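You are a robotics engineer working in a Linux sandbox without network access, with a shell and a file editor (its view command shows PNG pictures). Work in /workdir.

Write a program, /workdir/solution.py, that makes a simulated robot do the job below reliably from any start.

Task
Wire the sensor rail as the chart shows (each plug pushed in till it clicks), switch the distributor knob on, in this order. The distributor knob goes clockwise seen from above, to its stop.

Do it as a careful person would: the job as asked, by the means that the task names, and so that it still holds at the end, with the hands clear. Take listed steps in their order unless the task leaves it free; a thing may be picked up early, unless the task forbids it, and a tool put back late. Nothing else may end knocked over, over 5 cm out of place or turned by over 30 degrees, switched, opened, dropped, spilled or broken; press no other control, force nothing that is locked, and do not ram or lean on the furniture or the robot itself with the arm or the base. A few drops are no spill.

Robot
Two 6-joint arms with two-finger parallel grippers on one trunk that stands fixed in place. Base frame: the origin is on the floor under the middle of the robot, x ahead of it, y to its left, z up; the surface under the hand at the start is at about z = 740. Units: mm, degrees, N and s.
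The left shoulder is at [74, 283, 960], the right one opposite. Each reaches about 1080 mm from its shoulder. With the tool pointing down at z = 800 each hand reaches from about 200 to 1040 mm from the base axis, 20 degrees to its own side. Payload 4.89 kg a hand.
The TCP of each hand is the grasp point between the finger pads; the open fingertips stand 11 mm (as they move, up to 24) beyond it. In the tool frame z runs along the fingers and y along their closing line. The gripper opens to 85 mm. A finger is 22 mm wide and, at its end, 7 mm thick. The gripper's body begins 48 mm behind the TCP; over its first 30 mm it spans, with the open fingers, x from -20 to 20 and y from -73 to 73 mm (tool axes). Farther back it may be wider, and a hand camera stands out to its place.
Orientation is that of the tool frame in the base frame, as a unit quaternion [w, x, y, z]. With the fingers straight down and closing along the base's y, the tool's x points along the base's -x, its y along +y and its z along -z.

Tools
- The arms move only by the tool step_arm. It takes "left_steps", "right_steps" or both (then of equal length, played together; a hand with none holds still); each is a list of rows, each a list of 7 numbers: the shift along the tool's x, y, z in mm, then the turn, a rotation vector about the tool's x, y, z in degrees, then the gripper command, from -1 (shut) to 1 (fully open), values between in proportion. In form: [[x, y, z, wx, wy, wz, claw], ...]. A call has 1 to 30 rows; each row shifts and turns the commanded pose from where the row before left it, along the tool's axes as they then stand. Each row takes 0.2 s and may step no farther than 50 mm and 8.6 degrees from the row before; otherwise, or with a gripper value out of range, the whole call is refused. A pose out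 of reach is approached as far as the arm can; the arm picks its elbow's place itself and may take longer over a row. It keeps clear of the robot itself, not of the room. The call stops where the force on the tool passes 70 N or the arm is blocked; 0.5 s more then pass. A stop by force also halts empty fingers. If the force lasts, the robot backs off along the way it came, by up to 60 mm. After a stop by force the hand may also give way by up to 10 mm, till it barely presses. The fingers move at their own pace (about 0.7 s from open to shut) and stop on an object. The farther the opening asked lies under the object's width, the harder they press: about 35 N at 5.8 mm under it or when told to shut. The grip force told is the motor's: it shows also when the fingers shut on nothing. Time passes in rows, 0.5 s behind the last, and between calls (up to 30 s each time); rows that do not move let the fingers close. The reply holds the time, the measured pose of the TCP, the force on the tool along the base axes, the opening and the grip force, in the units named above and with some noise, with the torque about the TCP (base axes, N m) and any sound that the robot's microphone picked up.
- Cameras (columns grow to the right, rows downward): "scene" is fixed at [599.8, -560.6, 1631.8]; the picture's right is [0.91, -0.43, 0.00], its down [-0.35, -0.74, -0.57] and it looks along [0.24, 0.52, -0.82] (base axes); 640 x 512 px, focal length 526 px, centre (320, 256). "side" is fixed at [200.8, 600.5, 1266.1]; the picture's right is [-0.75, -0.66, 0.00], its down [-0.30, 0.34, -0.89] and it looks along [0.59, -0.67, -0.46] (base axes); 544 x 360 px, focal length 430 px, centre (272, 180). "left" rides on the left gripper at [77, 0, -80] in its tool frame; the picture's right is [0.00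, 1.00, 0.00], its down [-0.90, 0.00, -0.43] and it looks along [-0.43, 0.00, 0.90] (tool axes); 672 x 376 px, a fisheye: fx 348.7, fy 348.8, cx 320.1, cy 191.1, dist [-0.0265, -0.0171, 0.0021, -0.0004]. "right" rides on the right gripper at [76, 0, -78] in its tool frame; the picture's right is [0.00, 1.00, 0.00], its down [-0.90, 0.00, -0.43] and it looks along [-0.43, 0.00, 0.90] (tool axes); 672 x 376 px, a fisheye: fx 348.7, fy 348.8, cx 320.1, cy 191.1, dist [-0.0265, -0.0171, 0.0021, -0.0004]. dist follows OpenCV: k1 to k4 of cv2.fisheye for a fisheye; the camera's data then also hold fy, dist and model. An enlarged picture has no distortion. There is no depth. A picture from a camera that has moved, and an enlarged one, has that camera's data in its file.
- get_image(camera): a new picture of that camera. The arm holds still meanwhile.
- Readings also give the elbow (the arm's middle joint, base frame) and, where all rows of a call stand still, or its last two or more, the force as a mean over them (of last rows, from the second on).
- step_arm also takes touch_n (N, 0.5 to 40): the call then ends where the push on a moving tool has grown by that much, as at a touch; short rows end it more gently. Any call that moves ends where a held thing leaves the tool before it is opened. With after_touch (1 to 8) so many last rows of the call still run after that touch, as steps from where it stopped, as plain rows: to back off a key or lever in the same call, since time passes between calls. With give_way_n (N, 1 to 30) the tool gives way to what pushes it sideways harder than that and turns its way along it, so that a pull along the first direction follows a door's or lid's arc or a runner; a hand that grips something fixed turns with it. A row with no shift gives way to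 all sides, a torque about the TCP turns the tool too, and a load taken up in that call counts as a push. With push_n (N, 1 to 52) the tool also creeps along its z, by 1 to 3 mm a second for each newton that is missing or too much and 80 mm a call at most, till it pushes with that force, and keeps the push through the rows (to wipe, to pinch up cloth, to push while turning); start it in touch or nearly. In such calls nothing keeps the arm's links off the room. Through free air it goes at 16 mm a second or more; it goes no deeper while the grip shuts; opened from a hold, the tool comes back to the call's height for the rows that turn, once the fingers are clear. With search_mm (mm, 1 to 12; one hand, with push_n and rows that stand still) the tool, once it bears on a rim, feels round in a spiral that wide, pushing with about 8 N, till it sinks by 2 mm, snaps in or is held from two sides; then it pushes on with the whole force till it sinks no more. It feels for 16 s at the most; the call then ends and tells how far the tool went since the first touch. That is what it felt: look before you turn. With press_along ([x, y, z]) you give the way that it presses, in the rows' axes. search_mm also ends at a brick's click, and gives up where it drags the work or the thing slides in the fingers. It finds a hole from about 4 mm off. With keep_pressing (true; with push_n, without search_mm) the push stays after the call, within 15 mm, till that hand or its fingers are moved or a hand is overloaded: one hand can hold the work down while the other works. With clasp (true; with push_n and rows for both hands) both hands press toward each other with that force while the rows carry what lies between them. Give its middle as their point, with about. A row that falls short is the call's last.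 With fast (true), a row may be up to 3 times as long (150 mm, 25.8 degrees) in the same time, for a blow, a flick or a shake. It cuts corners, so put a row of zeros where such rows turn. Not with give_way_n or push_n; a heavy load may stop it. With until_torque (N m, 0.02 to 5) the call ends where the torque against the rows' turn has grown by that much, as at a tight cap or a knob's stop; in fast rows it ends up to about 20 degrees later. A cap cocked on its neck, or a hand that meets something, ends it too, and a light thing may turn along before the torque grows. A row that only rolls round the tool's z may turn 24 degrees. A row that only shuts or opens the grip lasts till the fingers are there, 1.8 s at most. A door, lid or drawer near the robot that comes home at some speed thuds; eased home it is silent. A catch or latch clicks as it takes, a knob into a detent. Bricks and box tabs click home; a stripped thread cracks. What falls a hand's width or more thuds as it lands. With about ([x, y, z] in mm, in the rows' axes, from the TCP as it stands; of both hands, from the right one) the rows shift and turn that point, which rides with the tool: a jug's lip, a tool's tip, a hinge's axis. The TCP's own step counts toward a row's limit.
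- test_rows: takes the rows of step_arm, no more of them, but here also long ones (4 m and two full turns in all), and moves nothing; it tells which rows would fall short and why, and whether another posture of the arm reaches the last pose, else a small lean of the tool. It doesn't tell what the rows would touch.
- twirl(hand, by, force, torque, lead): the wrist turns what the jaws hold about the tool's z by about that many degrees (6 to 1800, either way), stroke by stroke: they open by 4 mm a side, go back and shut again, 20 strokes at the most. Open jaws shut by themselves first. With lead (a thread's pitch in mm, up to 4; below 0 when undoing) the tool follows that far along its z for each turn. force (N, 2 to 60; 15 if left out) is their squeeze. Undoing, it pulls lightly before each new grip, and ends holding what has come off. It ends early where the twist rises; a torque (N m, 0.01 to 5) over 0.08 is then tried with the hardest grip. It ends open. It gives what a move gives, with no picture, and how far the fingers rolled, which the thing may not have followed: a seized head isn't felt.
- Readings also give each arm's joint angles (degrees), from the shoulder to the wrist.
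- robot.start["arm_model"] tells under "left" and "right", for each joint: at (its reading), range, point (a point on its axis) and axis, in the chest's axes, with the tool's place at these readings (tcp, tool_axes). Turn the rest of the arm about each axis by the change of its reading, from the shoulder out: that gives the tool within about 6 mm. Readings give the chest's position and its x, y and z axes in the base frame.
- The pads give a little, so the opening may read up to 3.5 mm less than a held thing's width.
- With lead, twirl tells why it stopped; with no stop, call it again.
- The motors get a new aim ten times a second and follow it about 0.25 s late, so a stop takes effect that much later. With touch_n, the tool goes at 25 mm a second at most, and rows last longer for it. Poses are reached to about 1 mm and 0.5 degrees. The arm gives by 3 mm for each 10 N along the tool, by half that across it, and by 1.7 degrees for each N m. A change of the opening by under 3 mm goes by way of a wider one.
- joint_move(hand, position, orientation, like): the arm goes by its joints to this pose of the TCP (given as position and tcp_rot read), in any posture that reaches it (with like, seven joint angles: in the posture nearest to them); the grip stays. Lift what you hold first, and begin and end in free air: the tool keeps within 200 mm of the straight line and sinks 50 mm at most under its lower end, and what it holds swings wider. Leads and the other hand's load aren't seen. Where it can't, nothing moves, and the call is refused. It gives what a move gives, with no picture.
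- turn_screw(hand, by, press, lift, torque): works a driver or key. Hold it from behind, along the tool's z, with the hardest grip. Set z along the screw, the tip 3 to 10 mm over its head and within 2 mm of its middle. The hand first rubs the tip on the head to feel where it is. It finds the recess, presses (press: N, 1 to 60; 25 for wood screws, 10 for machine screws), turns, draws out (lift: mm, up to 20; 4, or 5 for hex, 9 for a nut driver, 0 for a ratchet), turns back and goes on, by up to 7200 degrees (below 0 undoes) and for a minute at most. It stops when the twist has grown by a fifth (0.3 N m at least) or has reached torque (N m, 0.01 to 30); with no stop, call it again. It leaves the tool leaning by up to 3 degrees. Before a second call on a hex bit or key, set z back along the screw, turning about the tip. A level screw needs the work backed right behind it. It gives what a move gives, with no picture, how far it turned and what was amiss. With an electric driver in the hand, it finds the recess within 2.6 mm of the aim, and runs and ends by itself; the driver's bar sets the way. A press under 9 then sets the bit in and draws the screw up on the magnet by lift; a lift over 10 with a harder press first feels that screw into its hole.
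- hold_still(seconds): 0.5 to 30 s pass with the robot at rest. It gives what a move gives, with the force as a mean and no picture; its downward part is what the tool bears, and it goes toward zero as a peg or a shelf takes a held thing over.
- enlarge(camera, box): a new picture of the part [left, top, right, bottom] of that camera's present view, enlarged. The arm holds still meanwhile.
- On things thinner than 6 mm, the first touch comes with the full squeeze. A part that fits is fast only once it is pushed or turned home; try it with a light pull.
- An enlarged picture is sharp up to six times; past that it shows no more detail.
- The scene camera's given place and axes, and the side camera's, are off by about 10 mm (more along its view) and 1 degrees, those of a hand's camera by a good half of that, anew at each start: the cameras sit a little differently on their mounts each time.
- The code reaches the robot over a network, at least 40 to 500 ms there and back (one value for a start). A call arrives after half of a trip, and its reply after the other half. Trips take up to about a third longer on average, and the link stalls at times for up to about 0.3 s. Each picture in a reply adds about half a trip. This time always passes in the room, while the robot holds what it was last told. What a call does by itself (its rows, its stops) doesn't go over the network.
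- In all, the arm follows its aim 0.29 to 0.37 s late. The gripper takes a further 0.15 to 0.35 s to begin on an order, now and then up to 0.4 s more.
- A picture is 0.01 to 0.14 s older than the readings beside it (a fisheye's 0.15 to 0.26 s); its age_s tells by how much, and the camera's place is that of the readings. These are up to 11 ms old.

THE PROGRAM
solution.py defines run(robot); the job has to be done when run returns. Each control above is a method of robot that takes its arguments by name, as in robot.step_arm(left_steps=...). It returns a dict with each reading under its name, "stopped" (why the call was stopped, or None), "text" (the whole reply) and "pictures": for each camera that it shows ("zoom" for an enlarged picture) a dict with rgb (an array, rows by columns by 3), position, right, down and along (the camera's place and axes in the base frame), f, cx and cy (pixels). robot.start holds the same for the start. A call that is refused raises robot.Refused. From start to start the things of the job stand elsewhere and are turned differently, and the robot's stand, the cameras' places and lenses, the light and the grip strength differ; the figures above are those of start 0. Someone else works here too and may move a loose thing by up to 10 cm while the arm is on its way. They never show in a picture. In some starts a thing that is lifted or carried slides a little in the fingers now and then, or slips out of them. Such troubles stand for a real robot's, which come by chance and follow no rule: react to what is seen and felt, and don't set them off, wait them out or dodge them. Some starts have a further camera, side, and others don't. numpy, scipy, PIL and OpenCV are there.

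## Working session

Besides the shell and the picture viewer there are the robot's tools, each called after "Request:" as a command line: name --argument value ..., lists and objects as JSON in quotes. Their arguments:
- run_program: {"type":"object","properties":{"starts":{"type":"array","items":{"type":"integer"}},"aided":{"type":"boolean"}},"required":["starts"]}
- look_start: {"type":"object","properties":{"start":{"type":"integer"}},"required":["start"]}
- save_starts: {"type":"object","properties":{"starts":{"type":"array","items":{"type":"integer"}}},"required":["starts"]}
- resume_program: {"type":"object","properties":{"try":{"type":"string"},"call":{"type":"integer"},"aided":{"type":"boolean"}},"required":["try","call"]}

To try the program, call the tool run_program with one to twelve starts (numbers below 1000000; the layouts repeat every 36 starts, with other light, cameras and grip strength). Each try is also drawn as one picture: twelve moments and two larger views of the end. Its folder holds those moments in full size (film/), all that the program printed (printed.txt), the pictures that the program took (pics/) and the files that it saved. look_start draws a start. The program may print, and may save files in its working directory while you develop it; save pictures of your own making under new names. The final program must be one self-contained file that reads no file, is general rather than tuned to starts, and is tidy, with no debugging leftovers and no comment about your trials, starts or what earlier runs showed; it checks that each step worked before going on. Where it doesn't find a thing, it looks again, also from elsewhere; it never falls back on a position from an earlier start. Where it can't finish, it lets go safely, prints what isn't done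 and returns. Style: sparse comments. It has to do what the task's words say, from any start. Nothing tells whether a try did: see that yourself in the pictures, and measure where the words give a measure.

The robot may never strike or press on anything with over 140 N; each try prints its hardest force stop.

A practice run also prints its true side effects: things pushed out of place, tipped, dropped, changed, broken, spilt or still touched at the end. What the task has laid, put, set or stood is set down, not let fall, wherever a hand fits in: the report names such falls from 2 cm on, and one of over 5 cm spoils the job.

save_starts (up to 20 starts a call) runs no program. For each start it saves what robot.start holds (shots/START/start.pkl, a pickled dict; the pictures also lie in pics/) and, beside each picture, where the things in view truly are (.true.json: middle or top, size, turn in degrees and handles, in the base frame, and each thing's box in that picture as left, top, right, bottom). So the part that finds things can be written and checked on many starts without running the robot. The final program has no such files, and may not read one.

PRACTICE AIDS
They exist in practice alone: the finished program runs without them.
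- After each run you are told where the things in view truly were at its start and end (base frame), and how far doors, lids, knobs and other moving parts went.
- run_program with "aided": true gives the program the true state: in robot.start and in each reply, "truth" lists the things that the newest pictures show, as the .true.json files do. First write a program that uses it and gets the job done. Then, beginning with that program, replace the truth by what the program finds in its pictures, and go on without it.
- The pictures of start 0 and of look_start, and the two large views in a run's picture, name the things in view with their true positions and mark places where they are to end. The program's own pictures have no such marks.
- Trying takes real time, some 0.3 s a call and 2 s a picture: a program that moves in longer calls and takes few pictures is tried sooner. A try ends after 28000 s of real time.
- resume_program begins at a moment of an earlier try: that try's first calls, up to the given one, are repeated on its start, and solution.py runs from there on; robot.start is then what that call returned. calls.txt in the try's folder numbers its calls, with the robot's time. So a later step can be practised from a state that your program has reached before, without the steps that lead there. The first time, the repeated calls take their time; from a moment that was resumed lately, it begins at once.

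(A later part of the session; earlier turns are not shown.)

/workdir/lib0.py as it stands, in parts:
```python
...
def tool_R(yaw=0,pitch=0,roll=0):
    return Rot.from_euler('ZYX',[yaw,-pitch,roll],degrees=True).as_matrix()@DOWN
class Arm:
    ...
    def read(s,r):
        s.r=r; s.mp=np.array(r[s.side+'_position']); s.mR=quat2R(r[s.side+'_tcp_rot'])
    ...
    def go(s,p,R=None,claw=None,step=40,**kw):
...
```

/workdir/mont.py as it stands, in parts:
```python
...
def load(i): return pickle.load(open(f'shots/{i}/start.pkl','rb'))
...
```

View /workdir/v/a.png

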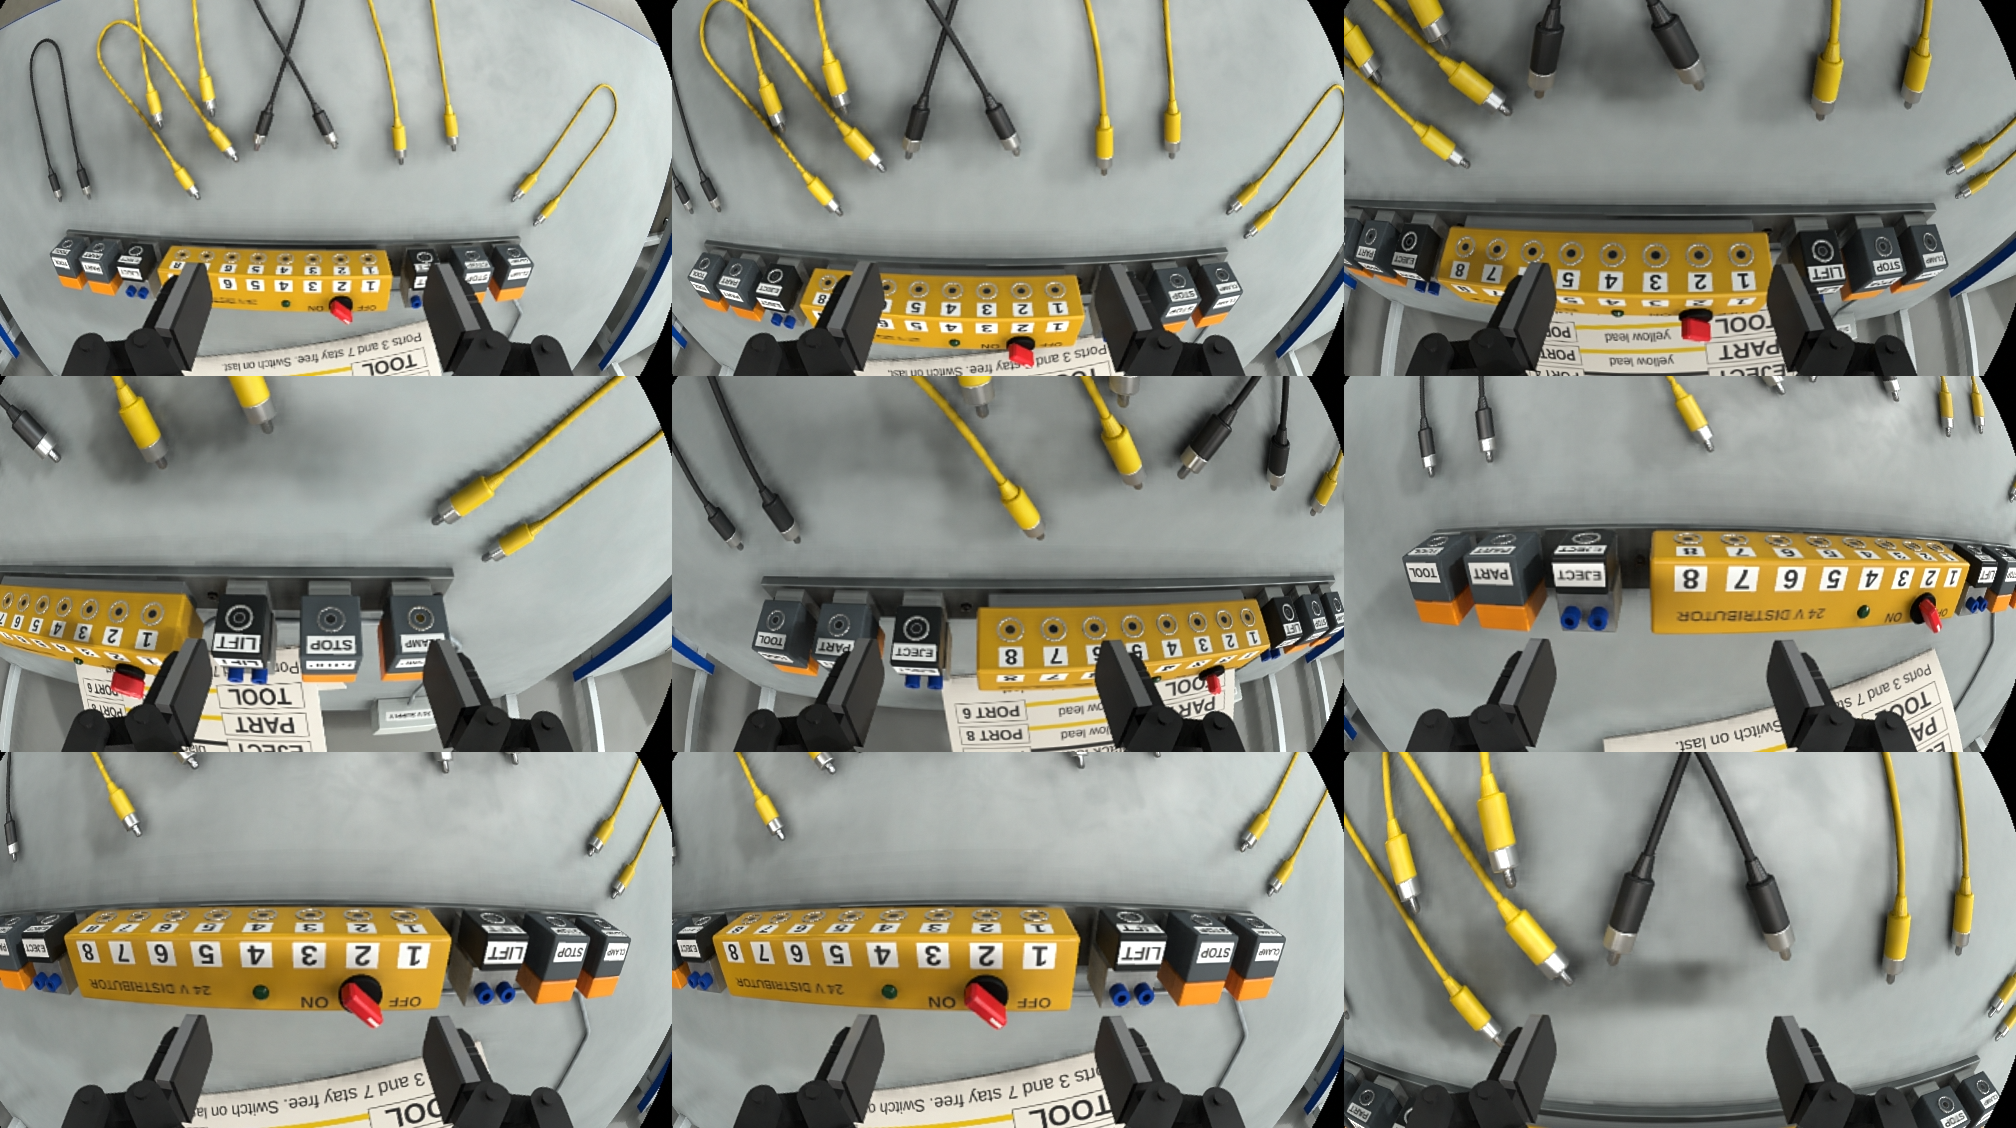

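```bash
cd /workdir/runs/003_start0; python3 -c "
import cv2,glob,numpy as np
a=cv2.imread('pics/009_zoom.png');b=cv2.imread('pics/024_zoom.png');c=cv2.imread('pics/029_right.png')
print(a.shape,b.shape)
c=np.vstack([c,np.zeros((672-376,672,3),np.uint8)])
cv2.imwrite('/workdir/v/a.png',np.hstack([a,b,c]))
"; cat pics/024_zoom.json; python3 -c "
import pickle
l=pickle.load(open('log.pkl','rb'))
print(l[1].keys()); print(l[1]['text']); print(l[1]['truth'])
print(l[3].keys())
"
```

```text
(672, 672, 3) (672, 672, 3)
{"position": [662.9, -42.4, 876.2], "right": [0.0021, 1.0, -0.0012], "down": [0.9018, -0.0015, 0.4322], "along": [0.4322, -0.002, -0.9018], "f": 1401.8, "cx": 336.1, "cy": 297.0, "age_s": 0.209}dict_keys(['stopped', 'text', 'taken', 'truth', 'pictures'])
taken
[{'name': 'yellow lead', 'centre': [594.0, 86.0, 743.0], 'corners': [[531.0, 48.0, 742.0], [693.0, 80.0, 747.0], [677.0, 135.0, 747.0], [519.0, 89.0, 742.0]], 'top_z': 747.0}, {'name': 'yellow plug', 'centre': [701.0, 141.0, 747.0], 'size': [14.0, 14.0, 54.0], 'yaw': -74.0, 'tilt': 90, 'foot_top_z': [740.0, 754.0]}, {'name': 'yellow plug', 'centre': [718.0, 84.0, 747.0], 'size': [14.0, 14.0, 54.0], 'yaw': 92.0, 'tilt': 90, 'foot_top_z': [740.0, 754.0]}, {'name': 'yellow lead', 'centre': [645.0, -193.0, 744.0], 'corners': [[598.0, -252.0, 743.0], [743.0, -163.0, 747.0], [700.0, -116.0, 747.0], [574.0, -216.0, 747.0]], 'top_z': 747.0}, {'name': 'yellow plug', 'centre': [720.0, -102.0, 747.0], 'size': [14.0, 14.0, 54.0], 'yaw': 125.0, 'tilt': 90, 'foot_top_z': [739.0, 754.0]}, {'name': 'yellow plug', 'centre': [765.0, -150.0, 747.0], 'size': [14.0, 14.0, 54.0], 'yaw': 120.0, 'tilt': 90, 'foot_top_z': [739.0, 754.0]}, {'name': 'black lead', 'centre': [594.0, -36.0, 745.0], 'corners': [[525.0, -63.0, 742.0],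 [681.0, -49.0, 747.0], [681.0, -5.0, 747.0], [521.0, -25.0, 742.0]], 'top_z': 750.0}, {'name': 'black plug', 'centre': [704.0, 6.0, 747.0], 'size': [14.0, 14.0, 54.0], 'yaw': -64.0, 'tilt': 90, 'foot_top_z': [740.0, 754.0]}, {'name': 'black plug', 'centre': [704.0, -57.0, 748.0], 'size': [14.0, 14.0, 54.0], 'yaw': 107.0, 'tilt': 93, 'foot_top_z': [739.0, 756.0]}, {'name': 'black lead', 'centre': [649.0, -347.0, 743.0], 'corners': [[579.0, -375.0, 742.0], [744.0, -370.0, 747.0], [739.0, -308.0, 747.0], [575.0, -332.0, 742.0]], 'top_z': 747.0}, {'name': 'black plug', 'centre': [763.0, -306.0, 747.0], 'size': [14.0, 14.0, 54.0], 'yaw': 74.0, 'tilt': 90, 'foot_top_z': [740.0, 754.0]}, {'name': 'black plug', 'centre': [769.0, -368.0, 747.0], 'size': [14.0, 14.0, 54.0], 'yaw': -67.0, 'tilt': 90, 'foot_top_z': [740.0, 754.0]}, {'name': 'yellow lead', 'centre': [691.0, 352.0, 743.0], 'corners': [[747.0, 272.0, 747.0], [784.0, 321.0, 747.0], [646.0, 412.0, 742.0], [620.0, 378.0, 742.0]], 'top_z': 747.0}, {'name': 'yellow plug', 'centre': [804.0, 307.0, 747.0], 'size': [14.0, 14.0, 54.0], 'yaw': 32.0, 'tilt': 90, 'foot_top_z': [740.0, 754.0]}, {'name': 'yellow plug', 'centre': [767.0, 257.0, 747.0], 'size': [14.0, 14.0, 54.0], 'yaw': -109.0, 'tilt': 90, 'foot_top_z': [740.0, 754.0]}, {'name': 'yellow lead', 'centre': [554.0, -163.0, 743.0], 'corners': [[487.0, -194.0, 741.0], [652.0, -182.0, 747.0], [641.0, -118.0, 747.0], [480.0, -151.0, 741.0]], 'top_z': 747.0}]
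dict_keys(['stopped', 'text', '2.61 times; it has an f, cx and cy of its own', 'truth', 'pictures'])
```

View /workdir/v/a.png

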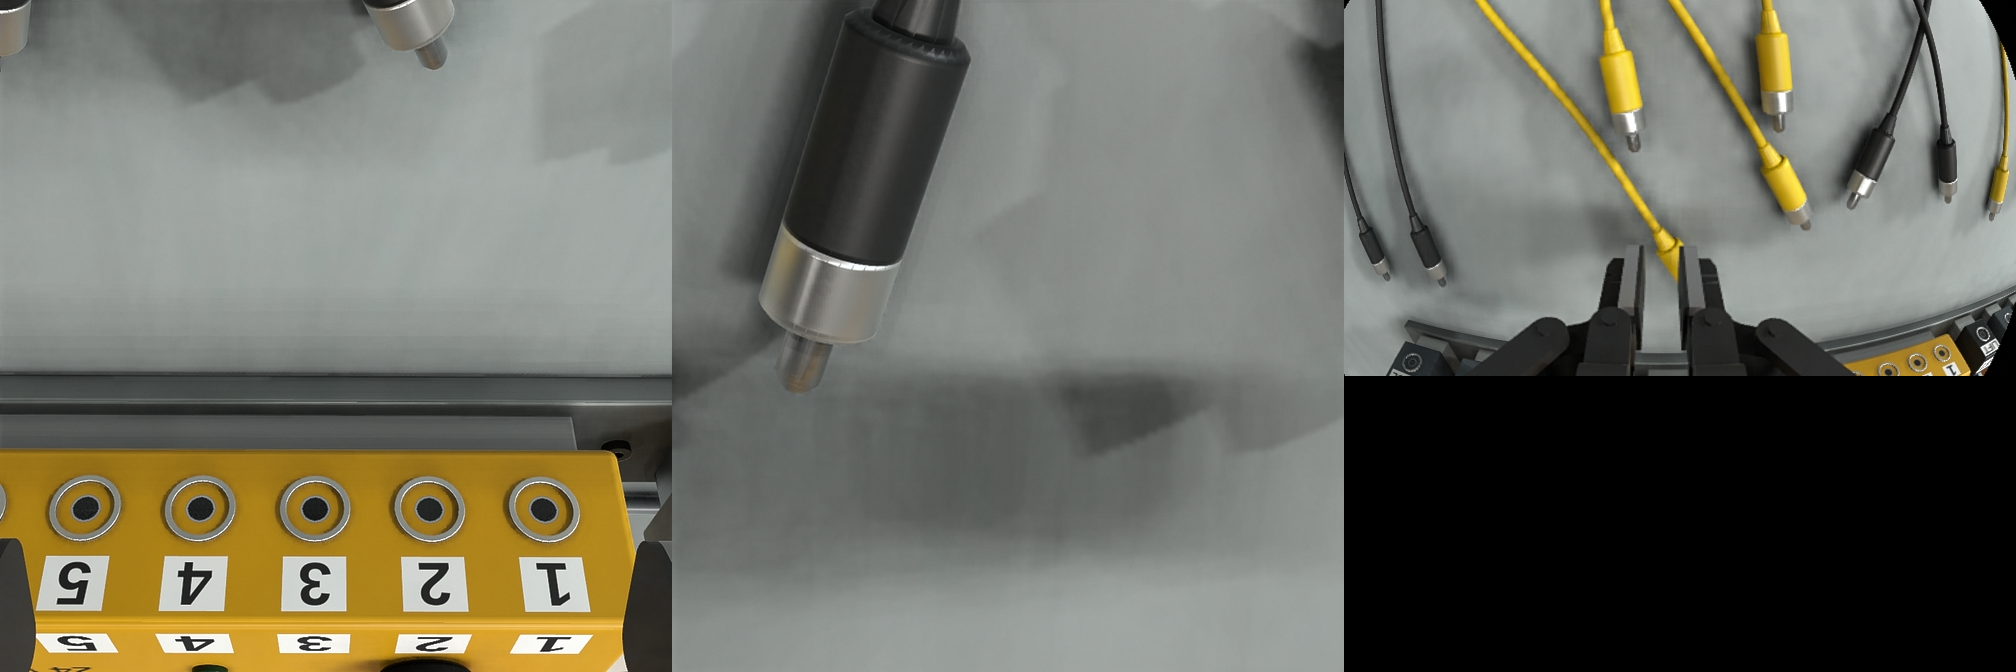

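```bash
cd /workdir; cat > cam.py <<'E'
import numpy as np, cv2
class Cam:
    def __init__(s,p):
        s.rgb=p.get('rgb'); s.c=np.array(p['position'],float)
        M=np.array([p['right'],p['down'],p['along']],float).T
        u,_,vt=np.linalg.svd(M); s.R=u@vt
        s.f=np.array([p['f'],p.get('fy',p['f'])]); s.pp=np.array([p['cx'],p['cy']])
        s.k=np.array(p['dist']) if p.get('model')=='fisheye' else None
    def project(s,P):
        q=(np.asarray(P,float)-s.c)@s.R
        if s.k is None: return q[...,:2]/q[...,2:]*s.f+s.pp
        r=np.hypot(q[...,0],q[...,1])+1e-9; t=np.arctan2(r,q[...,2]); t2=t*t
        d=t*(1+t2*(s.k[0]+t2*(s.k[1]+t2*(s.k[2]+t2*s.k[3]))))
        return q[...,:2]*(d/r)[...,None]*s.f+s.pp
    def ray(s,uv):
        m=(np.asarray(uv,float)-s.pp)/s.f
        if s.k is None: v=np.concatenate([m,np.ones_like(m[...,:1])],-1)
        else:
            d=np.linalg.norm(m,axis=-1)+1e-9; t=d.copy()
            for _ in range(12):
                t2=t*t; t=d/(1+t2*(s.k[0]+t2*(s.k[1]+t2*(s.k[2]+t2*s.k[3]))))
            v=np.concatenate([m*(np.sin(t)/d)[...,None],np.cos(t)[...,None]],-1)
        v=v@s.R.T
        return v/np.linalg.norm(v,axis=-1,keepdims=True)
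    def warp(s,P):
        uv=s.project(P).astype(np.float32)
        return cv2.remap(s.rgb,uv[...,0],uv[...,1],cv2.INTER_LINEAR)
def tri(obs):
    A=np.zeros((3,3));b=np.zeros(3)
    for c,uv in obs:
        d=c.ray(uv);M=np.eye(3)-np.outer(d,d);A+=M;b+=M@c.c
    X=np.linalg.solve(A,b)
    return X,[np.round(c.project(X)-uv,1) for c,uv in obs]
E
python3 -c "
import pickle,numpy as np
from cam import *
l=pickle.load(open('runs/003_start0/log.pkl','rb'))
C=[Cam(list(r['pictures'].values())[0]) for r in l]
del C[3]
def o(i,x,y): return (C[i],np.array([x-672*(i%3),y-376*(i//3)],float))
print('p1',tri([o(1,1054,290),o(2,1741,253),o(3,152,614),o(6,404,916)]))
print('p8',tri([o(2,1466,246),o(4,1010,629),o(5,1688,540)]))
print('lift',tri([o(2,1822,249),o(3,239,616),o(6,491,918)]))
print('stop',tri([o(2,1884,245),o(3,329,617),o(1,1176,279)]))
print('clamp',tri([o(2,1929,240),o(3,413,617),o(1,1219,274)]))
print('eject',tri([o(2,1409,241),o(4,915,628),o(5,1586,540)]))
print('knob',tri([o(2,1696,333),o(3,127,690),o(6,370,1008),o(5,1933,617)]))
print('lab1',tri([o(6,410,955),o(5,1952,575),o(0,371,287)]))
print('lab8',tri([o(6,88,951),o(5,1689,579)]))
"
python3 -c "
import json,numpy as np
for i in range(36):
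    seen={}
    for c in ('scene','left','right','side'):
        for t in json.load(open(f'/workdir/shots/{i}/pics/000_{c}.true.json'))['things']:
            seen[(t['name'],tuple(t['centre']))]=t
    P=[t for t in seen.values() if 'plug' in t['name']]
    c=np.array([t['centre'] for t in P])
    print(i,len(P),c.min(0),c.max(0),[t['tilt'] for t in P if abs(t['tilt']-90)>2],set(t['name'] for t in seen.values())-{'yellow plug','black plug','yellow lead','black lead'})
"
```

```text
p1 (array([850.80249135,  51.27598369, 781.32102482]), [array([1.7, 2.2]), array([ 0.2, -2.2]), array([-3.3, -2.7]), array([1. , 2.6])])
p8 (array([ 850.65925075, -157.10029079,  781.93822745]), [array([-2.2, -0.5]), array([ 1.7, -1.3]), array([0.7, 2.6])])
lift (array([851.92053276, 115.22769479, 780.70375128]), [array([ 0.7, -2. ]), array([-3.9, -1.6]), array([3.2, 3.6])])
stop (array([852.09039261, 174.71113355, 780.41488674]), [array([-0.4, -2.9]), array([-2.4, -1.9]), array([2.1, 3.3])])
clamp (array([850.2600214 , 229.15459869, 782.04031487]), [array([-0.4, -1.7]), array([-2.3, -2.2]), array([1.9, 2.4])])
eject (array([ 849.3302294 , -220.87596773,  782.79903745]), [array([-1.4, -0.5]), array([ 2.5, -0.7]), array([-1. ,  1.6])])
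knob (array([886.08806657,  22.40052139, 828.79514133]), [array([ 2.1, -2.8]), array([-1.9, -4.5]), array([-6.1,  4.6]), array([5.6, 2.4])])
lab1 (array([864.07533183,  50.72699221, 805.57810802]), [array([0.8, 0.9]), array([0.6, 1.4]), array([-0.8, -1.6])])
lab8 (array([ 863.09804127, -157.97906983,  804.6363984 ]), [array([-0.,  1.]), array([ 0. , -1.2])])
0 10 [ 701. -368.  747.] [804. 307. 748.] [93] set()
1 10 [ 762. -596.  747.] [904. 201. 747.] [] set()
2 10 [ 689. -355.  747.] [830. 330. 747.] [] set()
3 10 [ 700. -413.  747.] [858. 267. 747.] [] set()
4 10 [ 616. -500.  747.] [787. 198. 747.] [] set()
5 10 [ 647. -429.  747.] [797. 303. 747.] [] set()
6 10 [ 651. -438.  747.] [826. 253. 747.] [] set()
7 10 [ 642. -430.  747.] [725. 238. 747.] [] set()
8 10 [ 716. -424.  747.] [818. 264. 747.] [] set()
9 10 [ 604. -455.  747.] [722. 221. 747.] [] set()
10 10 [ 677. -476.  747.] [757. 212. 747.] [] set()
11 10 [ 602. -478.  747.] [763. 246. 747.] [] set()
12 10 [ 713. -338.  747.] [824. 346. 747.] [] set()
13 10 [ 739. -432.  747.] [858. 226. 747.] [] set()
14 10 [ 607. -527.  747.] [729. 217. 747.] [] set()
15 10 [ 671. -382.  747.] [774. 379. 747.] [] set()
16 10 [ 660. -372.  747.] [808. 254. 747.] [] set()
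17 10 [ 554. -520.  747.] [663. 201. 747.] [] set()
18 10 [ 368. -328.  747.] [515. 318. 747.] [] set()
19 10 [ 704. -464.  747.] [865. 231. 747.] [] set()
20 10 [ 703. -377.  747.] [828. 381. 747.] [] set()
21 10 [ 630. -466.  747.] [749. 201. 747.] [] set()
22 10 [ 708. -341.  747.] [813. 391. 747.] [] set()
23 10 [ 591. -588.  747.] [720. 186. 747.] [] set()
24 10 [ 646. -336.  747.] [803. 264. 747.] [] set()
25 10 [ 777. -381.  747.] [861. 290. 747.] [] set()
26 10 [ 726. -501.  747.] [908. 186. 747.] [] set()
27 10 [ 641. -506.  747.] [741. 233. 747.] [] set()
28 10 [ 671. -404.  747.] [803. 169. 747.] [] set()
29 10 [ 678. -377.  747.] [846. 304. 747.] [] set()
30 10 [ 733. -383.  747.] [872. 322. 747.] [] set()
31 10 [ 518. -250.  747.] [743. 357. 747.] [] set()
32 10 [ 683. -482.  747.] [749. 291. 747.] [] set()
33 10 [ 641. -428.  747.] [707. 306. 747.] [] set()
34 10 [ 653. -416.  747.] [767. 301. 747.] [] set()
35 10 [ 638. -440.  747.] [754. 197. 747.] [] set()
```

```bash
cd /workdir; cat > t1.py <<'E'
import pickle,numpy as np,cv2
from cam import *
def load(i): return pickle.load(open(f'shots/{i}/start.pkl','rb'))
xs=np.arange(1150,350,-2.);ys=np.arange(600,-700,-2.)
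G=np.stack([*np.meshgrid(xs,ys,indexing='ij'),np.full((len(xs),len(ys)),795.)],-1)
out=[]
for i in range(36):
    s=load(i)
    row=[]
    for n in ('scene','left','right'):
        im=Cam(s['pictures'][n]).warp(G)
        hsv=cv2.cvtColor(im,cv2.COLOR_RGB2HSV)
        m=((hsv[...,0]>14)&(hsv[...,0]<32)&(hsv[...,1]>130)&(hsv[...,2]>50)).astype(np.uint8)
        m=cv2.morphologyEx(m,cv2.MORPH_OPEN,np.ones((4,4)))
        m=cv2.morphologyEx(m,cv2.MORPH_CLOSE,np.ones((7,7)))
        k,lab,st,ce=cv2.connectedComponentsWithStats(m)
        if k>1:
            j=1+st[1:,4].argmax(); P=G[lab==j][:,:2].astype(np.float32)
            (cx,cy),(w,h),a=cv2.minAreaRect(P)
            if w>h: w,h,a=h,w,a-90
            row.append(f'{n} {cx:5.0f} {cy:5.0f} {w:3.0f}x{h:3.0f} {(a+90)%180-90:5.1f}')
        if i in(18,1,26) : out.append(im[:,:,::-1])
    print(i,' | '.join(row))
cv2.imwrite('v/a.png',np.vstack([np.hstack(out[i:i+3]) for i in (0,3,6)]))
E
python3 t1.py
```

```text
0 scene   873   -98  62x220   0.0 | left   858   -56  88x304   0.0 | right   864  -101  92x174   0.0
1 scene   866  -232  54x229  -1.1 | left   863  -268  98x212   0.0 | right   855  -146  90x164   0.0
2 scene   855     1  90x294   0.0 | left   852     1  84x278   0.0 | right   871   -49 102x178   0.0
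3 scene   917   -29  84x307  -0.9 | left   904  -116  92x164   0.0 | right   917   -85 110x202   0.0
4 scene   831  -199  58x206   0.0 | left   807   -64  85x103  77.0 | right   802  -156  84x272   0.7
5 scene   840   -87  80x302   0.0 | left   865  -133  98x238   0.0 | right   866  -114 104x232   0.0
6 scene   848   -43 102x311  -0.6 | left   858  -111 100x213  -0.9 | right   860   -58  92x240   0.0
7 scene   822   -94  56x236   0.0 | left   813  -109  90x290   0.0 | right   809  -144  90x184   0.0
8 scene   863  -159  86x206   0.0 | left   865  -177  94x158   0.0 | right   859  -174  86x116   0.0
9 scene   803  -132  58x224   0.0 | left   807   -23  90x110   0.0 | right   813   -88  90x280   0.0
10 scene   810  -133 101x312  -1.4 | left   812   -60  76x 92 -90.0 | right   811  -156  86x256   0.0
11 scene   814  -101  54x278   0.5 | left   816  -111  84x300   1.9 | right   810   -95  84x282   0.0
12 scene   905    35  65x304   2.1 | left   892   -92  58x146  41.0 | right   906   -36  98x203   0.7
13 scene   939   -89 114x298   0.0 | left   902  -195  80x149  51.9 | right   921  -130 105x211   0.8
14 scene   771  -235  54x206   0.0 | left   765  -167  84x299   0.7 | right   764  -155  88x242   0.0
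15 scene   824    40 101x321  -0.6 | left   800   -93  77x169  41.7 | right   807     7  90x278   0.0
16 scene   859   -40  66x268   0.0 | left   867    14  90x136   0.0 | right   860  -125  95x124   1.8
17 scene   699  -178  92x296   0.5 | left   714  -158  84x280   0.0 | right   715  -183  64x214  -0.6
18 scene   537     5  74x306   0.0 | left   571   -57  54x202   0.0 | right   561   -28  62x217  -1.3
19 scene   928  -113  74x296  -3.9 | left   905   -14  79x115  77.3 | right   911  -140 106x188   0.0
20 scene   952    71  86x323  -2.6 | left   925    46 114x160   0.0 | right   918    -1 106x272  -1.1
21 scene   794  -160  82x294   1.8 | left   816  -221  96x170   0.0 | right   811  -165  90x234   0.0
22 scene   849   -43  84x329  -1.0 | left   866   -95  91x162  53.6 | right   856    -9  96x238   0.0
23 scene   739  -260  74x220   0.0 | left   759  -211  87x299   0.9 | right   762  -199  76x266   0.0
24 scene   878   -18  62x317   1.2 | left   868    54 104x140   0.0 | right   857   -72  94x120   0.0
25 scene   921   -34  79x314   2.1 | left   906    49  61x114  78.7 | right   918   -48 104x256   0.0
26 scene   921  -203  54x198   0.0 | left   911  -232  94x144   0.0 | right   916  -193 104x198   0.0
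27 scene   766   -88 104x304   0.0 | left   761  -114  85x285   0.8 | right   767  -126  74x220   0.0
28 scene   877  -218  59x325   1.1 | left   843  -245  85x165  45.0 | right   868  -211  92x134   0.0
29 scene   858   -54  92x308   0.0 | left   863  -138  94x171  -1.1 | right   863    13  87x168  -2.0
30 scene   910   -41  61x292   2.2 | left   915  -120 106x167  -1.2 | right   904   -60 100x240   0.0
31 scene   770   -15  52x214   0.0 | left   767    -4  71x311   2.9 | right   760     2  84x272   0.0
32 scene   841   -78  94x301   0.8 | left   804  -154  84x180   0.0 | right   808  -106  85x276   0.8
33 scene   773   -39  90x310   0.0 | left   757   -44  78x288   0.0 | right   764   -52  84x268   0.0
34 scene   815  -111 100x282  -0.5 | left   806   -94  84x280   0.0 | right   805  -106  90x240   0.0
35 scene   819  -100  90x305   0.8 | left   812  -154  92x196   0.0 | right   808  -124  96x208   0.0
```

View /workdir/v/a.png

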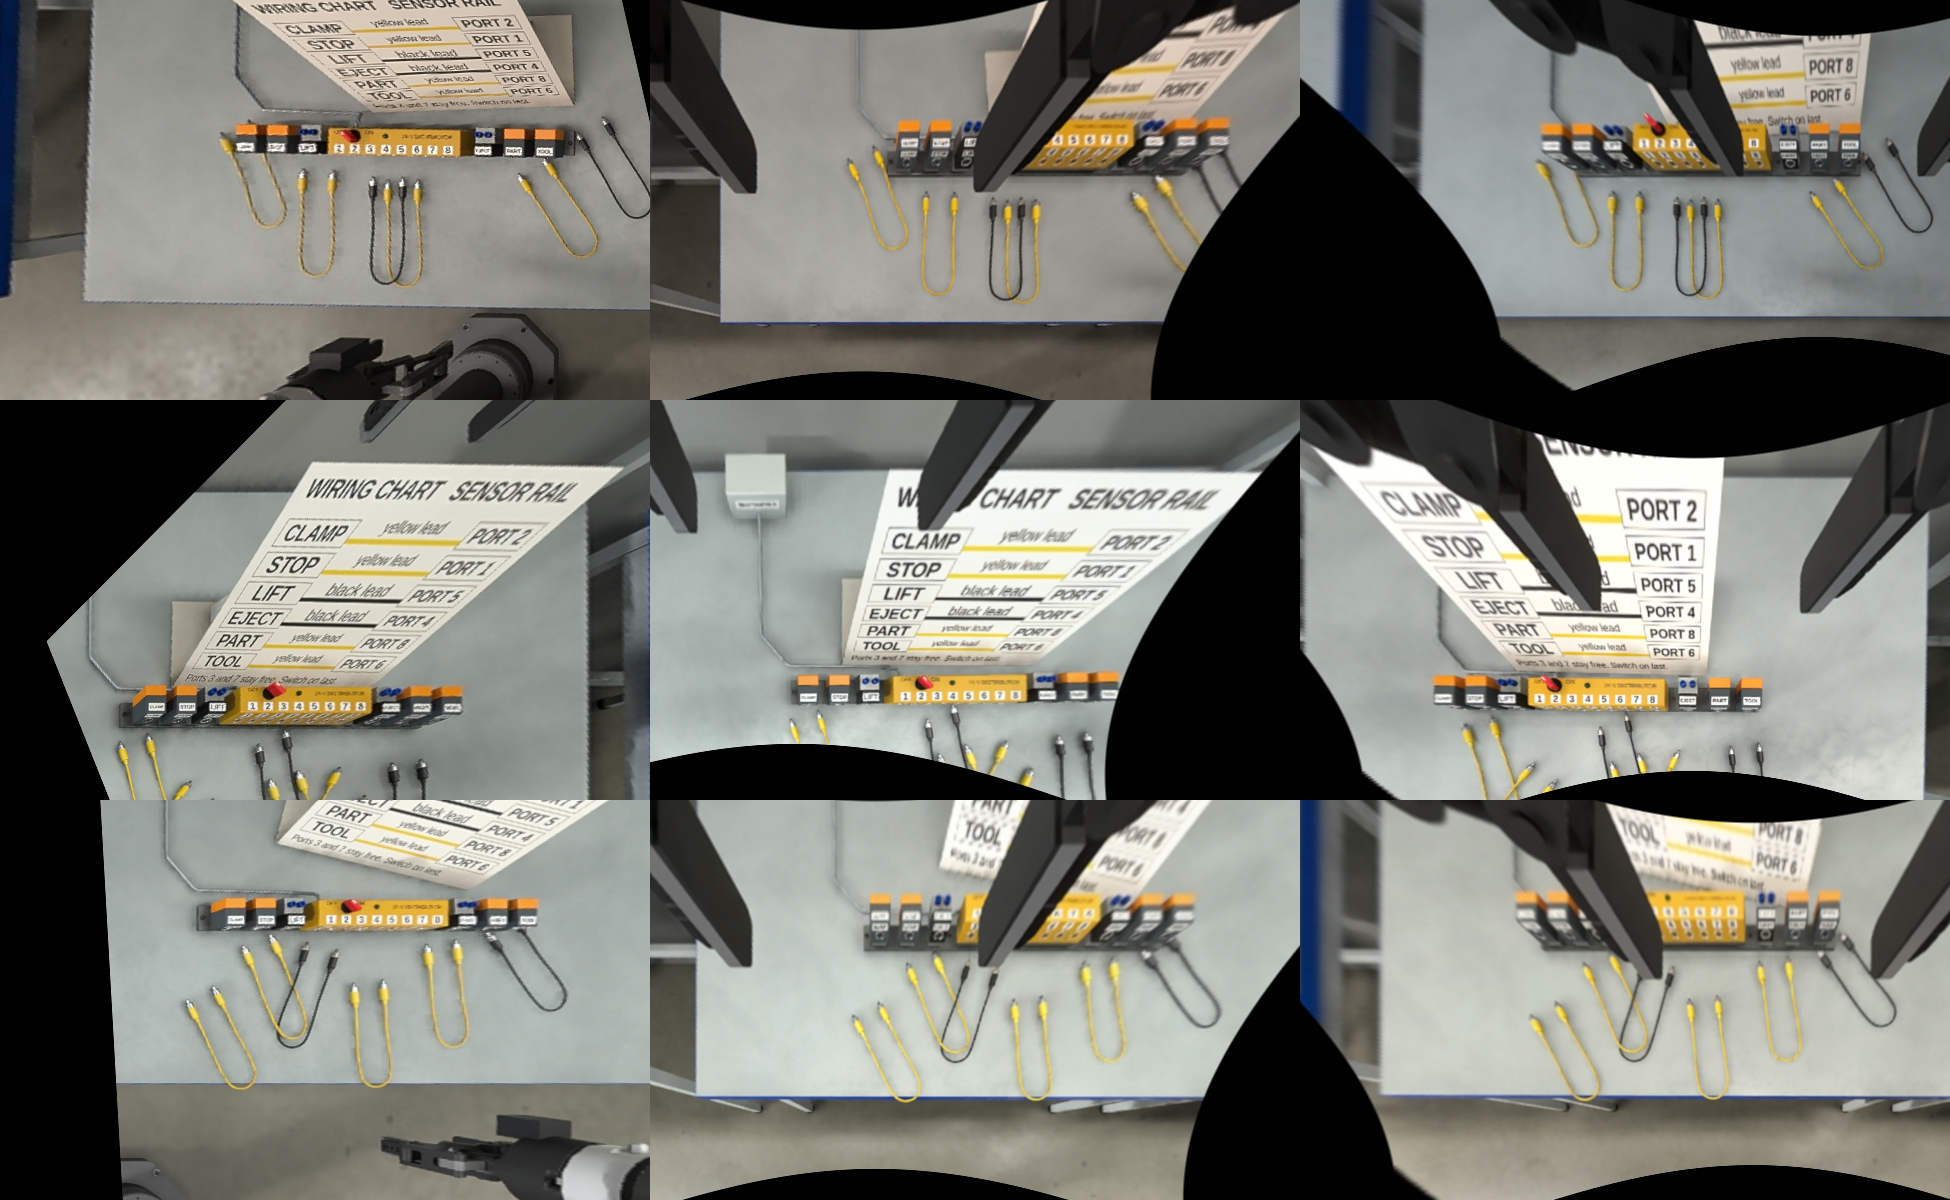

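```bash
cd /workdir; cat lib0.py cam.py > solution.py; cat >> solution.py <<'E'
MOUNT=np.array([77.,0,-80]); ALONG=np.array([-0.432,0,0.902])
def run(robot):
    R=Arm(robot,'right'); L=Arm(robot,'left')
    log=[]
    def rows(a,rs,**kw):
        r=robot.step_arm(**{a.side+'_steps':rs},**kw); p0=a.mp; a.read(r)
        print('rows',rs[0],len(rs),'d',(a.mp-p0).round(1),a.mp,r[a.side+'_tcp_rot'],r['clock'])
    def view(a,T,d,yaw,pitch,roll,half):
        Rt=tool_R(yaw,pitch,roll); p=np.array(T)-Rt@(ALONG*d+MOUNT)
        a.p,a.R=a.mp,a.mR
        a.go(p,Rt)
        robot.hold_still(seconds=0.5)
        r=robot.enlarge(camera=a.side,box=[320-half,max(0,191-half),320+half,min(376,191+half)]); log.append((a.side,r['pictures']['zoom'],a.r))
    L.go([420,480,1100],tool_R())
    R.go([700,-150,950],tool_R(0,15))
    for k in range(3): rows(R,[[0,0,0,0,0,0,1]])
    for k in range(4): rows(R,[[0,0.5,0,0,0,0,1]])
    for k in range(4): rows(R,[[0,-0.5,0,0,0,0,1]])
    for k in range(2): rows(R,[[0,2,0,0,0,0,1]])
    for k in range(2): rows(R,[[0,-2,0,0,0,0,1]])
    for k in range(3): rows(R,[[0,0,0.5,0,0,0,1]])
    for k in range(3): rows(R,[[0,0,-0.5,0,0,0,1]])
    rows(R,[[0,40,0,0,0,0,1]]*2); rows(R,[[0,0,0,0,0,0,1]]*3)
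    rows(R,[[0,-40,0,0,0,0,1]]*2); rows(R,[[0,0,0,0,0,0,1]]*3)
    rows(R,[[0,40,0,0,0,0,1]]*2+[[0,0,0,0,0,0,1]]*2); rows(R,[[0,0,0,0,0,0,1]]*3)
    rows(R,[[0,-40,0,0,0,0,1]]*2+[[0,0,0,0,0,0,1]]*2); rows(R,[[0,0,0,0,0,0,1]]*3)
    T=np.array([851,-53,782.])
    for v in [(300,0,15,0,150),(220,0,35,0,185),(230,30,20,0,170),(230,-30,20,0,170),(220,0,0,0,185),(240,0,20,20,170),(240,0,20,-20,170)]:
        view(R,T,*v)
    for v in [(220,0,30,0,150),(220,0,0,0,150),(220,25,15,0,150)]:
        view(R,T+[0,-190,0],*v)
    R.go([420,-480,1100],tool_R())
    for v in [(300,0,15,0,150),(220,0,35,0,185),(230,30,20,0,170),(230,-30,20,0,170),(240,0,0,0,185),(240,0,20,20,170)]:
        view(L,T,*v)
    for v in [(220,0,30,0,150),(220,0,0,0,150),(220,25,15,0,150)]:
        view(L,T+[0,190,0],*v)
    pickle.dump(log,open('log.pkl','wb'))
E
```

```text
(no output)
```

Request:
run_program --starts '[0]'

```text
start 0: the program ran to its end; ended at 117 s after 89 calls; force stops 0; side effects: none; picture: runs/004_start0/film.png
truly, at the start (base frame, mm): yellow lead middle [594.0, 86.0, 743.0]; yellow plug middle [701.0, 141.0, 747.0], turned -74.0 degrees; yellow plug middle [718.0, 84.0, 747.0], turned 92.0 degrees; yellow lead middle [645.0, -193.0, 744.0]; yellow plug middle [720.0, -102.0, 747.0], turned 125.0 degrees; yellow plug middle [765.0, -150.0, 747.0], turned 120.0 degrees; black lead middle [594.0, -36.0, 745.0]; black plug middle [704.0, 6.0, 747.0], turned -64.0 degrees; black plug middle [704.0, -57.0, 748.0], turned 107.0 degrees; black lead middle [649.0, -347.0, 743.0]; black plug middle [763.0, -306.0, 747.0], turned 74.0 degrees; black plug middle [769.0, -368.0, 747.0], turned -67.0 degrees; yellow lead middle [691.0, 352.0, 743.0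]; yellow plug middle [804.0, 307.0, 747.0], turned 32.0 degrees; yellow plug middle [767.0, 257.0, 747.0], turned -109.0 degrees; yellow lead middle [554.0, -163.0, 743.0]
truly, at the end (base frame, mm): yellow lead middle [594.0, 86.0, 743.0]; yellow plug middle [701.0, 141.0, 747.0], turned -74.0 degrees; yellow plug middle [718.0, 84.0, 747.0], turned 92.0 degrees; yellow lead middle [645.0, -193.0, 744.0]; yellow plug middle [720.0, -102.0, 747.0], turned 125.0 degrees; yellow plug middle [765.0, -150.0, 747.0], turned 120.0 degrees; black lead middle [594.0, -36.0, 745.0]; black plug middle [704.0, 6.0, 747.0], turned -64.0 degrees; black plug middle [704.0, -57.0, 748.0], turned 107.0 degrees; black lead middle [649.0, -347.0, 743.0]; black plug middle [763.0, -306.0, 747.0], turned 74.0 degrees; black plug middle [769.0, -368.0, 747.0], turned -67.0 degrees; yellow lead middle [691.0, 352.0, 743.0]; yellow plug middle [804.0, 307.0, 747.0], turned 32.0 degrees; yellow plug middle [767.0, 257.0, 747.0], turned -109.0 degrees; yellow lead middle [554.0, -163.0, 743.0]
131, 0.0, 0.991, -0.001] 40.2
right go [750.9 -53.  952.5] -> [751.8 -52.9 950.5] [0.13, 0.0, 0.992, -0.001] F [0.1, 0.0, 0.6] open 85.3 None 41.9 []
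right go [768.3 -53.  868.7] -> [768.6 -53.7 871.5] [0.302, 0.0, 0.953, 0.002] F [0.3, 1.4, -0.3] open 85.3 None 45.1 []
right go [795.1 -85.3 894.1] -> [795.1 -84.8 893.9] [0.169, -0.255, 0.951, 0.046] F [-0.9, -0.2, 0.0] open 85.3 None 49.6 []
right go [795.1 -20.7 894.1] -> [795.  -21.3 891.9] [0.164, 0.253, 0.952, -0.048] F [0.8, 0.5, -0.1] open 85.3 None 54.6 []
right go [833.  -53.  900.4] -> [833.2 -52.5 902.5] [0.004, 0.003, 1.0, 0.002] F [0.1, -0.2, 0.3] open 85.3 None 58.2 []
right go [782.1 -99.7 893.4] -> [ 783.  -100.5  892.7] [0.17, -0.031, 0.97, 0.171] F [-0.4, -0.9, -0.2] open 85.3 None 61.9 []
right go [782.1  -6.3 893.4] -> [781.9  -5.3 893.3] [0.17, 0.027, 0.97, -0.171] F [1.0, 0.3, 0.1] open 85.3 None 65.7 []
right go [ 776.2 -243.   875.6] -> [ 774.2 -242.1  876.4] [0.261, 0.003, 0.965, 0.0] F [0.0, -0.3, 0.1] open 85.3 None 69.5 []
right go [ 833.  -243.   900.4] -> [ 832.8 -244.2  900.1] [-0.002, 0.001, 1.0, -0.002] F [-0.1, -0.4, -0.4] open 85.3 None 73.0 []
right go [ 807.4 -263.3  891.7] -> [ 807.1 -264.   893.1] [0.129, -0.215, 0.968, 0.028] F [-0.2, -0.1, 0.0] open 85.3 None 76.5 []
right go [ 420. -480. 1100.] -> [ 420.9 -480.2 1099.2] [0.003, -0.003, 1.0, 0.002] F [0.0, -0.6, 0.8] open 85.3 None 81.7 []
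left go [750.9 -53.  952.5] -> [753.2 -52.8 946.8] [0.126, 0.0, 0.992, 0.003] F [1.4, 0.1, -0.2] open 85.2 None 86.1 []
left go [768.3 -53.  868.7] -> [766.8 -53.1 870.4] [0.302, 0.0, 0.953, -0.001] F [-0.5, 0.5, -0.3] open 85.2 None 89.5 []
left go [795.1 -85.3 894.1] -> [795.  -84.9 893.7] [0.169, -0.256, 0.951, 0.043] F [-0.2, 0.3, -0.2] open 85.2 None 93.1 []
left go [795.1 -20.7 894.1] -> [795.8 -19.8 894.6] [0.168, 0.254, 0.952, -0.045] F [0.7, 0.6, 0.4] open 85.2 None 97.3 []
left go [824.3 -53.  918.5] -> [823.6 -54.1 918.3] [0.001, 0.003, 1.0, 0.003] F [0.2, -0.1, 0.6] open 85.2 None 100.9 []
left go [782.1 -99.7 893.4] -> [783.1 -99.3 891.9] [0.168, -0.03, 0.971, 0.169] F [0.0, 0.5, 0.6] open 85.2 None 104.3 []
left go [776.2 137.  875.6] -> [775.4 137.8 878.3] [0.261, 0.001, 0.965, 0.0] F [-0.4, -0.5, 0.0] open 85.2 None 108.1 []
left go [833.  137.  900.4] -> [831.7 136.  899.7] [-0.002, 0.0, 1.0, 0.001] F [-0.3, 1.3, -0.1] open 85.2 None 111.5 []
left go [807.4 116.7 891.7] -> [807.9 117.9 891.9] [0.13, -0.218, 0.967, 0.028] F [-0.5, 0.9, 0.0] open 85.2 None 114.8 []
```

```bash
cd /workdir; ls runs; cat runs/$(ls runs | tail -1)/printed.txt
```

```text
003_start0
004_start0
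left go [ 420.  480. 1100.] -> [ 419.5  479.5 1101.3] [0.002, 0.0, 1.0, -0.002] F [-0.9, -0.7, 0.6] open 85.2 None 2.0 []
right go [ 700. -150.  950.] -> [ 700.8 -151.1  950.3] [0.13, 0.001, 0.991, 0.001] F [-0.1, -0.3, -0.1] open 85.3 None 4.6 []
rows [0, 0, 0, 0, 0, 0, 1] 1 d [ 0.4 -0.2  0.2] [ 701.2 -151.3  950.5] [0.131, 0.001, 0.991, 0.002] 5.7
rows [0, 0, 0, 0, 0, 0, 1] 1 d [0. 0. 0.] [ 701.2 -151.3  950.5] [0.131, 0.001, 0.991, 0.002] 6.8
rows [0, 0, 0, 0, 0, 0, 1] 1 d [0. 0. 0.] [ 701.2 -151.3  950.5] [0.131, 0.001, 0.991, 0.002] 7.9
rows [0, 0.5, 0, 0, 0, 0, 1] 1 d [-0.5  1.3 -0.1] [ 700.7 -150.   950.4] [0.131, 0.001, 0.991, 0.002] 9.0
rows [0, 0.5, 0, 0, 0, 0, 1] 1 d [0. 0. 0.] [ 700.7 -150.   950.4] [0.131, 0.001, 0.991, 0.002] 10.1
rows [0, 0.5, 0, 0, 0, 0, 1] 1 d [-0.4  1.3 -0.9] [ 700.3 -148.7  949.5] [0.131, 0.001, 0.991, 0.002] 11.2
rows [0, 0.5, 0, 0, 0, 0, 1] 1 d [ 0.  -0.1  0.2] [ 700.3 -148.8  949.7] [0.131, 0.001, 0.991, 0.002] 12.4
rows [0, -0.5, 0, 0, 0, 0, 1] 1 d [0. 0. 0.] [ 700.3 -148.8  949.7] [0.131, 0.001, 0.991, 0.002] 13.5
rows [0, -0.5, 0, 0, 0, 0, 1] 1 d [0. 0. 0.] [ 700.3 -148.8  949.7] [0.131, 0.001, 0.991, 0.002] 14.6
rows [0, -0.5, 0, 0, 0, 0, 1] 1 d [ 0.5 -1.3  0.1] [ 700.8 -150.1  949.8] [0.131, 0.001, 0.991, 0.002] 15.6
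rows [0, -0.5, 0, 0, 0, 0, 1] 1 d [-1.4 -0.3  0.1] [ 699.4 -150.4  949.9] [0.131, 0.001, 0.991, 0.002] 16.7
rows [0, 2, 0, 0, 0, 0, 1] 1 d [ 0.1  2.3 -0.2] [ 699.5 -148.1  949.7] [0.131, 0.001, 0.991, 0.002] 17.8
rows [0, 2, 0, 0, 0, 0, 1] 1 d [ 0.5  0.9 -0.3] [ 700.  -147.2  949.4] [0.131, 0.001, 0.991, 0.002] 19.0
rows [0, -2, 0, 0, 0, 0, 1] 1 d [-0.5 -0.7  0.1] [ 699.5 -147.9  949.5] [0.131, 0.001, 0.991, 0.002] 20.1
rows [0, -2, 0, 0, 0, 0, 1] 1 d [ 0.5 -1.6  0. ] [ 700.  -149.5  949.5] [0.131, 0.001, 0.991, 0.002] 21.2
rows [0, 0, 0.5, 0, 0, 0, 1] 1 d [-0.4 -0.7  0.1] [ 699.6 -150.2  949.6] [0.131, 0.001, 0.991, 0.002] 22.3
rows [0, 0, 0.5, 0, 0, 0, 1] 1 d [ 1.3  0.4 -1.2] [ 700.9 -149.8  948.4] [0.131, 0.001, 0.991, 0.002] 23.4
rows [0, 0, 0.5, 0, 0, 0, 1] 1 d [0. 0. 0.] [ 700.9 -149.8  948.4] [0.131, 0.001, 0.991, 0.002] 24.5
rows [0, 0, -0.5, 0, 0, 0, 1] 1 d [0. 0. 0.] [ 700.9 -149.8  948.4] [0.131, 0.001, 0.991, 0.002] 25.6
rows [0, 0, -0.5, 0, 0, 0, 1] 1 d [-0.1 -0.1  1.1] [ 700.8 -149.9  949.5] [0.131, 0.001, 0.991, 0.002] 26.7
rows [0, 0, -0.5, 0, 0, 0, 1] 1 d [0. 0. 0.] [ 700.8 -149.9  949.5] [0.131, 0.001, 0.991, 0.002] 27.9
rows [0, 40, 0, 0, 0, 0, 1] 2 d [-2.  80.5  1.4] [698.8 -69.4 950.9] [0.13, 0.001, 0.991, 0.0] 29.2
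rows [0, 0, 0, 0, 0, 0, 1] 3 d [ 0.  -0.1  0. ] [698.8 -69.5 950.9] [0.131, 0.001, 0.991, 0.002] 30.9
rows [0, -40, 0, 0, 0, 0, 1] 2 d [  2.8 -81.4  -1.3] [ 701.6 -150.9  949.6] [0.13, 0.001, 0.991, 0.002] 32.3
rows [0, 0, 0, 0, 0, 0, 1] 3 d [ 0.2  0.2 -0.1] [ 701.8 -150.7  949.5] [0.131, 0.0, 0.991, -0.001] 33.8
rows [0, 40, 0, 0, 0, 0, 1] 4 d [ 0.1 80.7  0.5] [701.9 -70.  950. ] [0.13, 0.0, 0.992, -0.001] 35.5
rows [0, 0, 0, 0, 0, 0, 1] 3 d [ 0.  -0.4  0. ] [701.9 -70.4 950. ] [0.131, 0.0, 0.991, -0.001] 37.0
rows [0, -40, 0, 0, 0, 0, 1] 4 d [ -3.  -79.4   0.2] [ 698.9 -149.8  950.2] [0.131, 0.001, 0.991, 0.0] 38.7
rows [0, 0, 0, 0, 0, 0, 1] 3 d [0. 0. 0.] [ 698.9 -149.8  950.2] [0.131, 0.0, 0.991, -0.001] 40.2
right go [750.9 -53.  952.5] -> [751.8 -52.9 950.5] [0.13, 0.0, 0.992, -0.001] F [0.1, 0.0, 0.6] open 85.3 None 41.9 []
right go [768.3 -53.  868.7] -> [768.6 -53.7 871.5] [0.302, 0.0, 0.953, 0.002] F [0.3, 1.4, -0.3] open 85.3 None 45.1 []
right go [795.1 -85.3 894.1] -> [795.1 -84.8 893.9] [0.169, -0.255, 0.951, 0.046] F [-0.9, -0.2, 0.0] open 85.3 None 49.6 []
right go [795.1 -20.7 894.1] -> [795.  -21.3 891.9] [0.164, 0.253, 0.952, -0.048] F [0.8, 0.5, -0.1] open 85.3 None 54.6 []
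right go [833.  -53.  900.4] -> [833.2 -52.5 902.5] [0.004, 0.003, 1.0, 0.002] F [0.1, -0.2, 0.3] open 85.3 None 58.2 []
right go [782.1 -99.7 893.4] -> [ 783.  -100.5  892.7] [0.17, -0.031, 0.97, 0.171] F [-0.4, -0.9, -0.2] open 85.3 None 61.9 []
right go [782.1  -6.3 893.4] -> [781.9  -5.3 893.3] [0.17, 0.027, 0.97, -0.171] F [1.0, 0.3, 0.1] open 85.3 None 65.7 []
right go [ 776.2 -243.   875.6] -> [ 774.2 -242.1  876.4] [0.261, 0.003, 0.965, 0.0] F [0.0, -0.3, 0.1] open 85.3 None 69.5 []
right go [ 833.  -243.   900.4] -> [ 832.8 -244.2  900.1] [-0.002, 0.001, 1.0, -0.002] F [-0.1, -0.4, -0.4] open 85.3 None 73.0 []
right go [ 807.4 -263.3  891.7] -> [ 807.1 -264.   893.1] [0.129, -0.215, 0.968, 0.028] F [-0.2, -0.1, 0.0] open 85.3 None 76.5 []
right go [ 420. -480. 1100.] -> [ 420.9 -480.2 1099.2] [0.003, -0.003, 1.0, 0.002] F [0.0, -0.6, 0.8] open 85.3 None 81.7 []
left go [750.9 -53.  952.5] -> [753.2 -52.8 946.8] [0.126, 0.0, 0.992, 0.003] F [1.4, 0.1, -0.2] open 85.2 None 86.1 []
left go [768.3 -53.  868.7] -> [766.8 -53.1 870.4] [0.302, 0.0, 0.953, -0.001] F [-0.5, 0.5, -0.3] open 85.2 None 89.5 []
left go [795.1 -85.3 894.1] -> [795.  -84.9 893.7] [0.169, -0.256, 0.951, 0.043] F [-0.2, 0.3, -0.2] open 85.2 None 93.1 []
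left go [795.1 -20.7 894.1] -> [795.8 -19.8 894.6] [0.168, 0.254, 0.952, -0.045] F [0.7, 0.6, 0.4] open 85.2 None 97.3 []
left go [824.3 -53.  918.5] -> [823.6 -54.1 918.3] [0.001, 0.003, 1.0, 0.003] F [0.2, -0.1, 0.6] open 85.2 None 100.9 []
left go [782.1 -99.7 893.4] -> [783.1 -99.3 891.9] [0.168, -0.03, 0.971, 0.169] F [0.0, 0.5, 0.6] open 85.2 None 104.3 []
left go [776.2 137.  875.6] -> [775.4 137.8 878.3] [0.261, 0.001, 0.965, 0.0] F [-0.4, -0.5, 0.0] open 85.2 None 108.1 []
left go [833.  137.  900.4] -> [831.7 136.  899.7] [-0.002, 0.0, 1.0, 0.001] F [-0.3, 1.3, -0.1] open 85.2 None 111.5 []
left go [807.4 116.7 891.7] -> [807.9 117.9 891.9] [0.13, -0.218, 0.967, 0.028] F [-0.5, 0.9, 0.0] open 85.2 None 114.8 []
```

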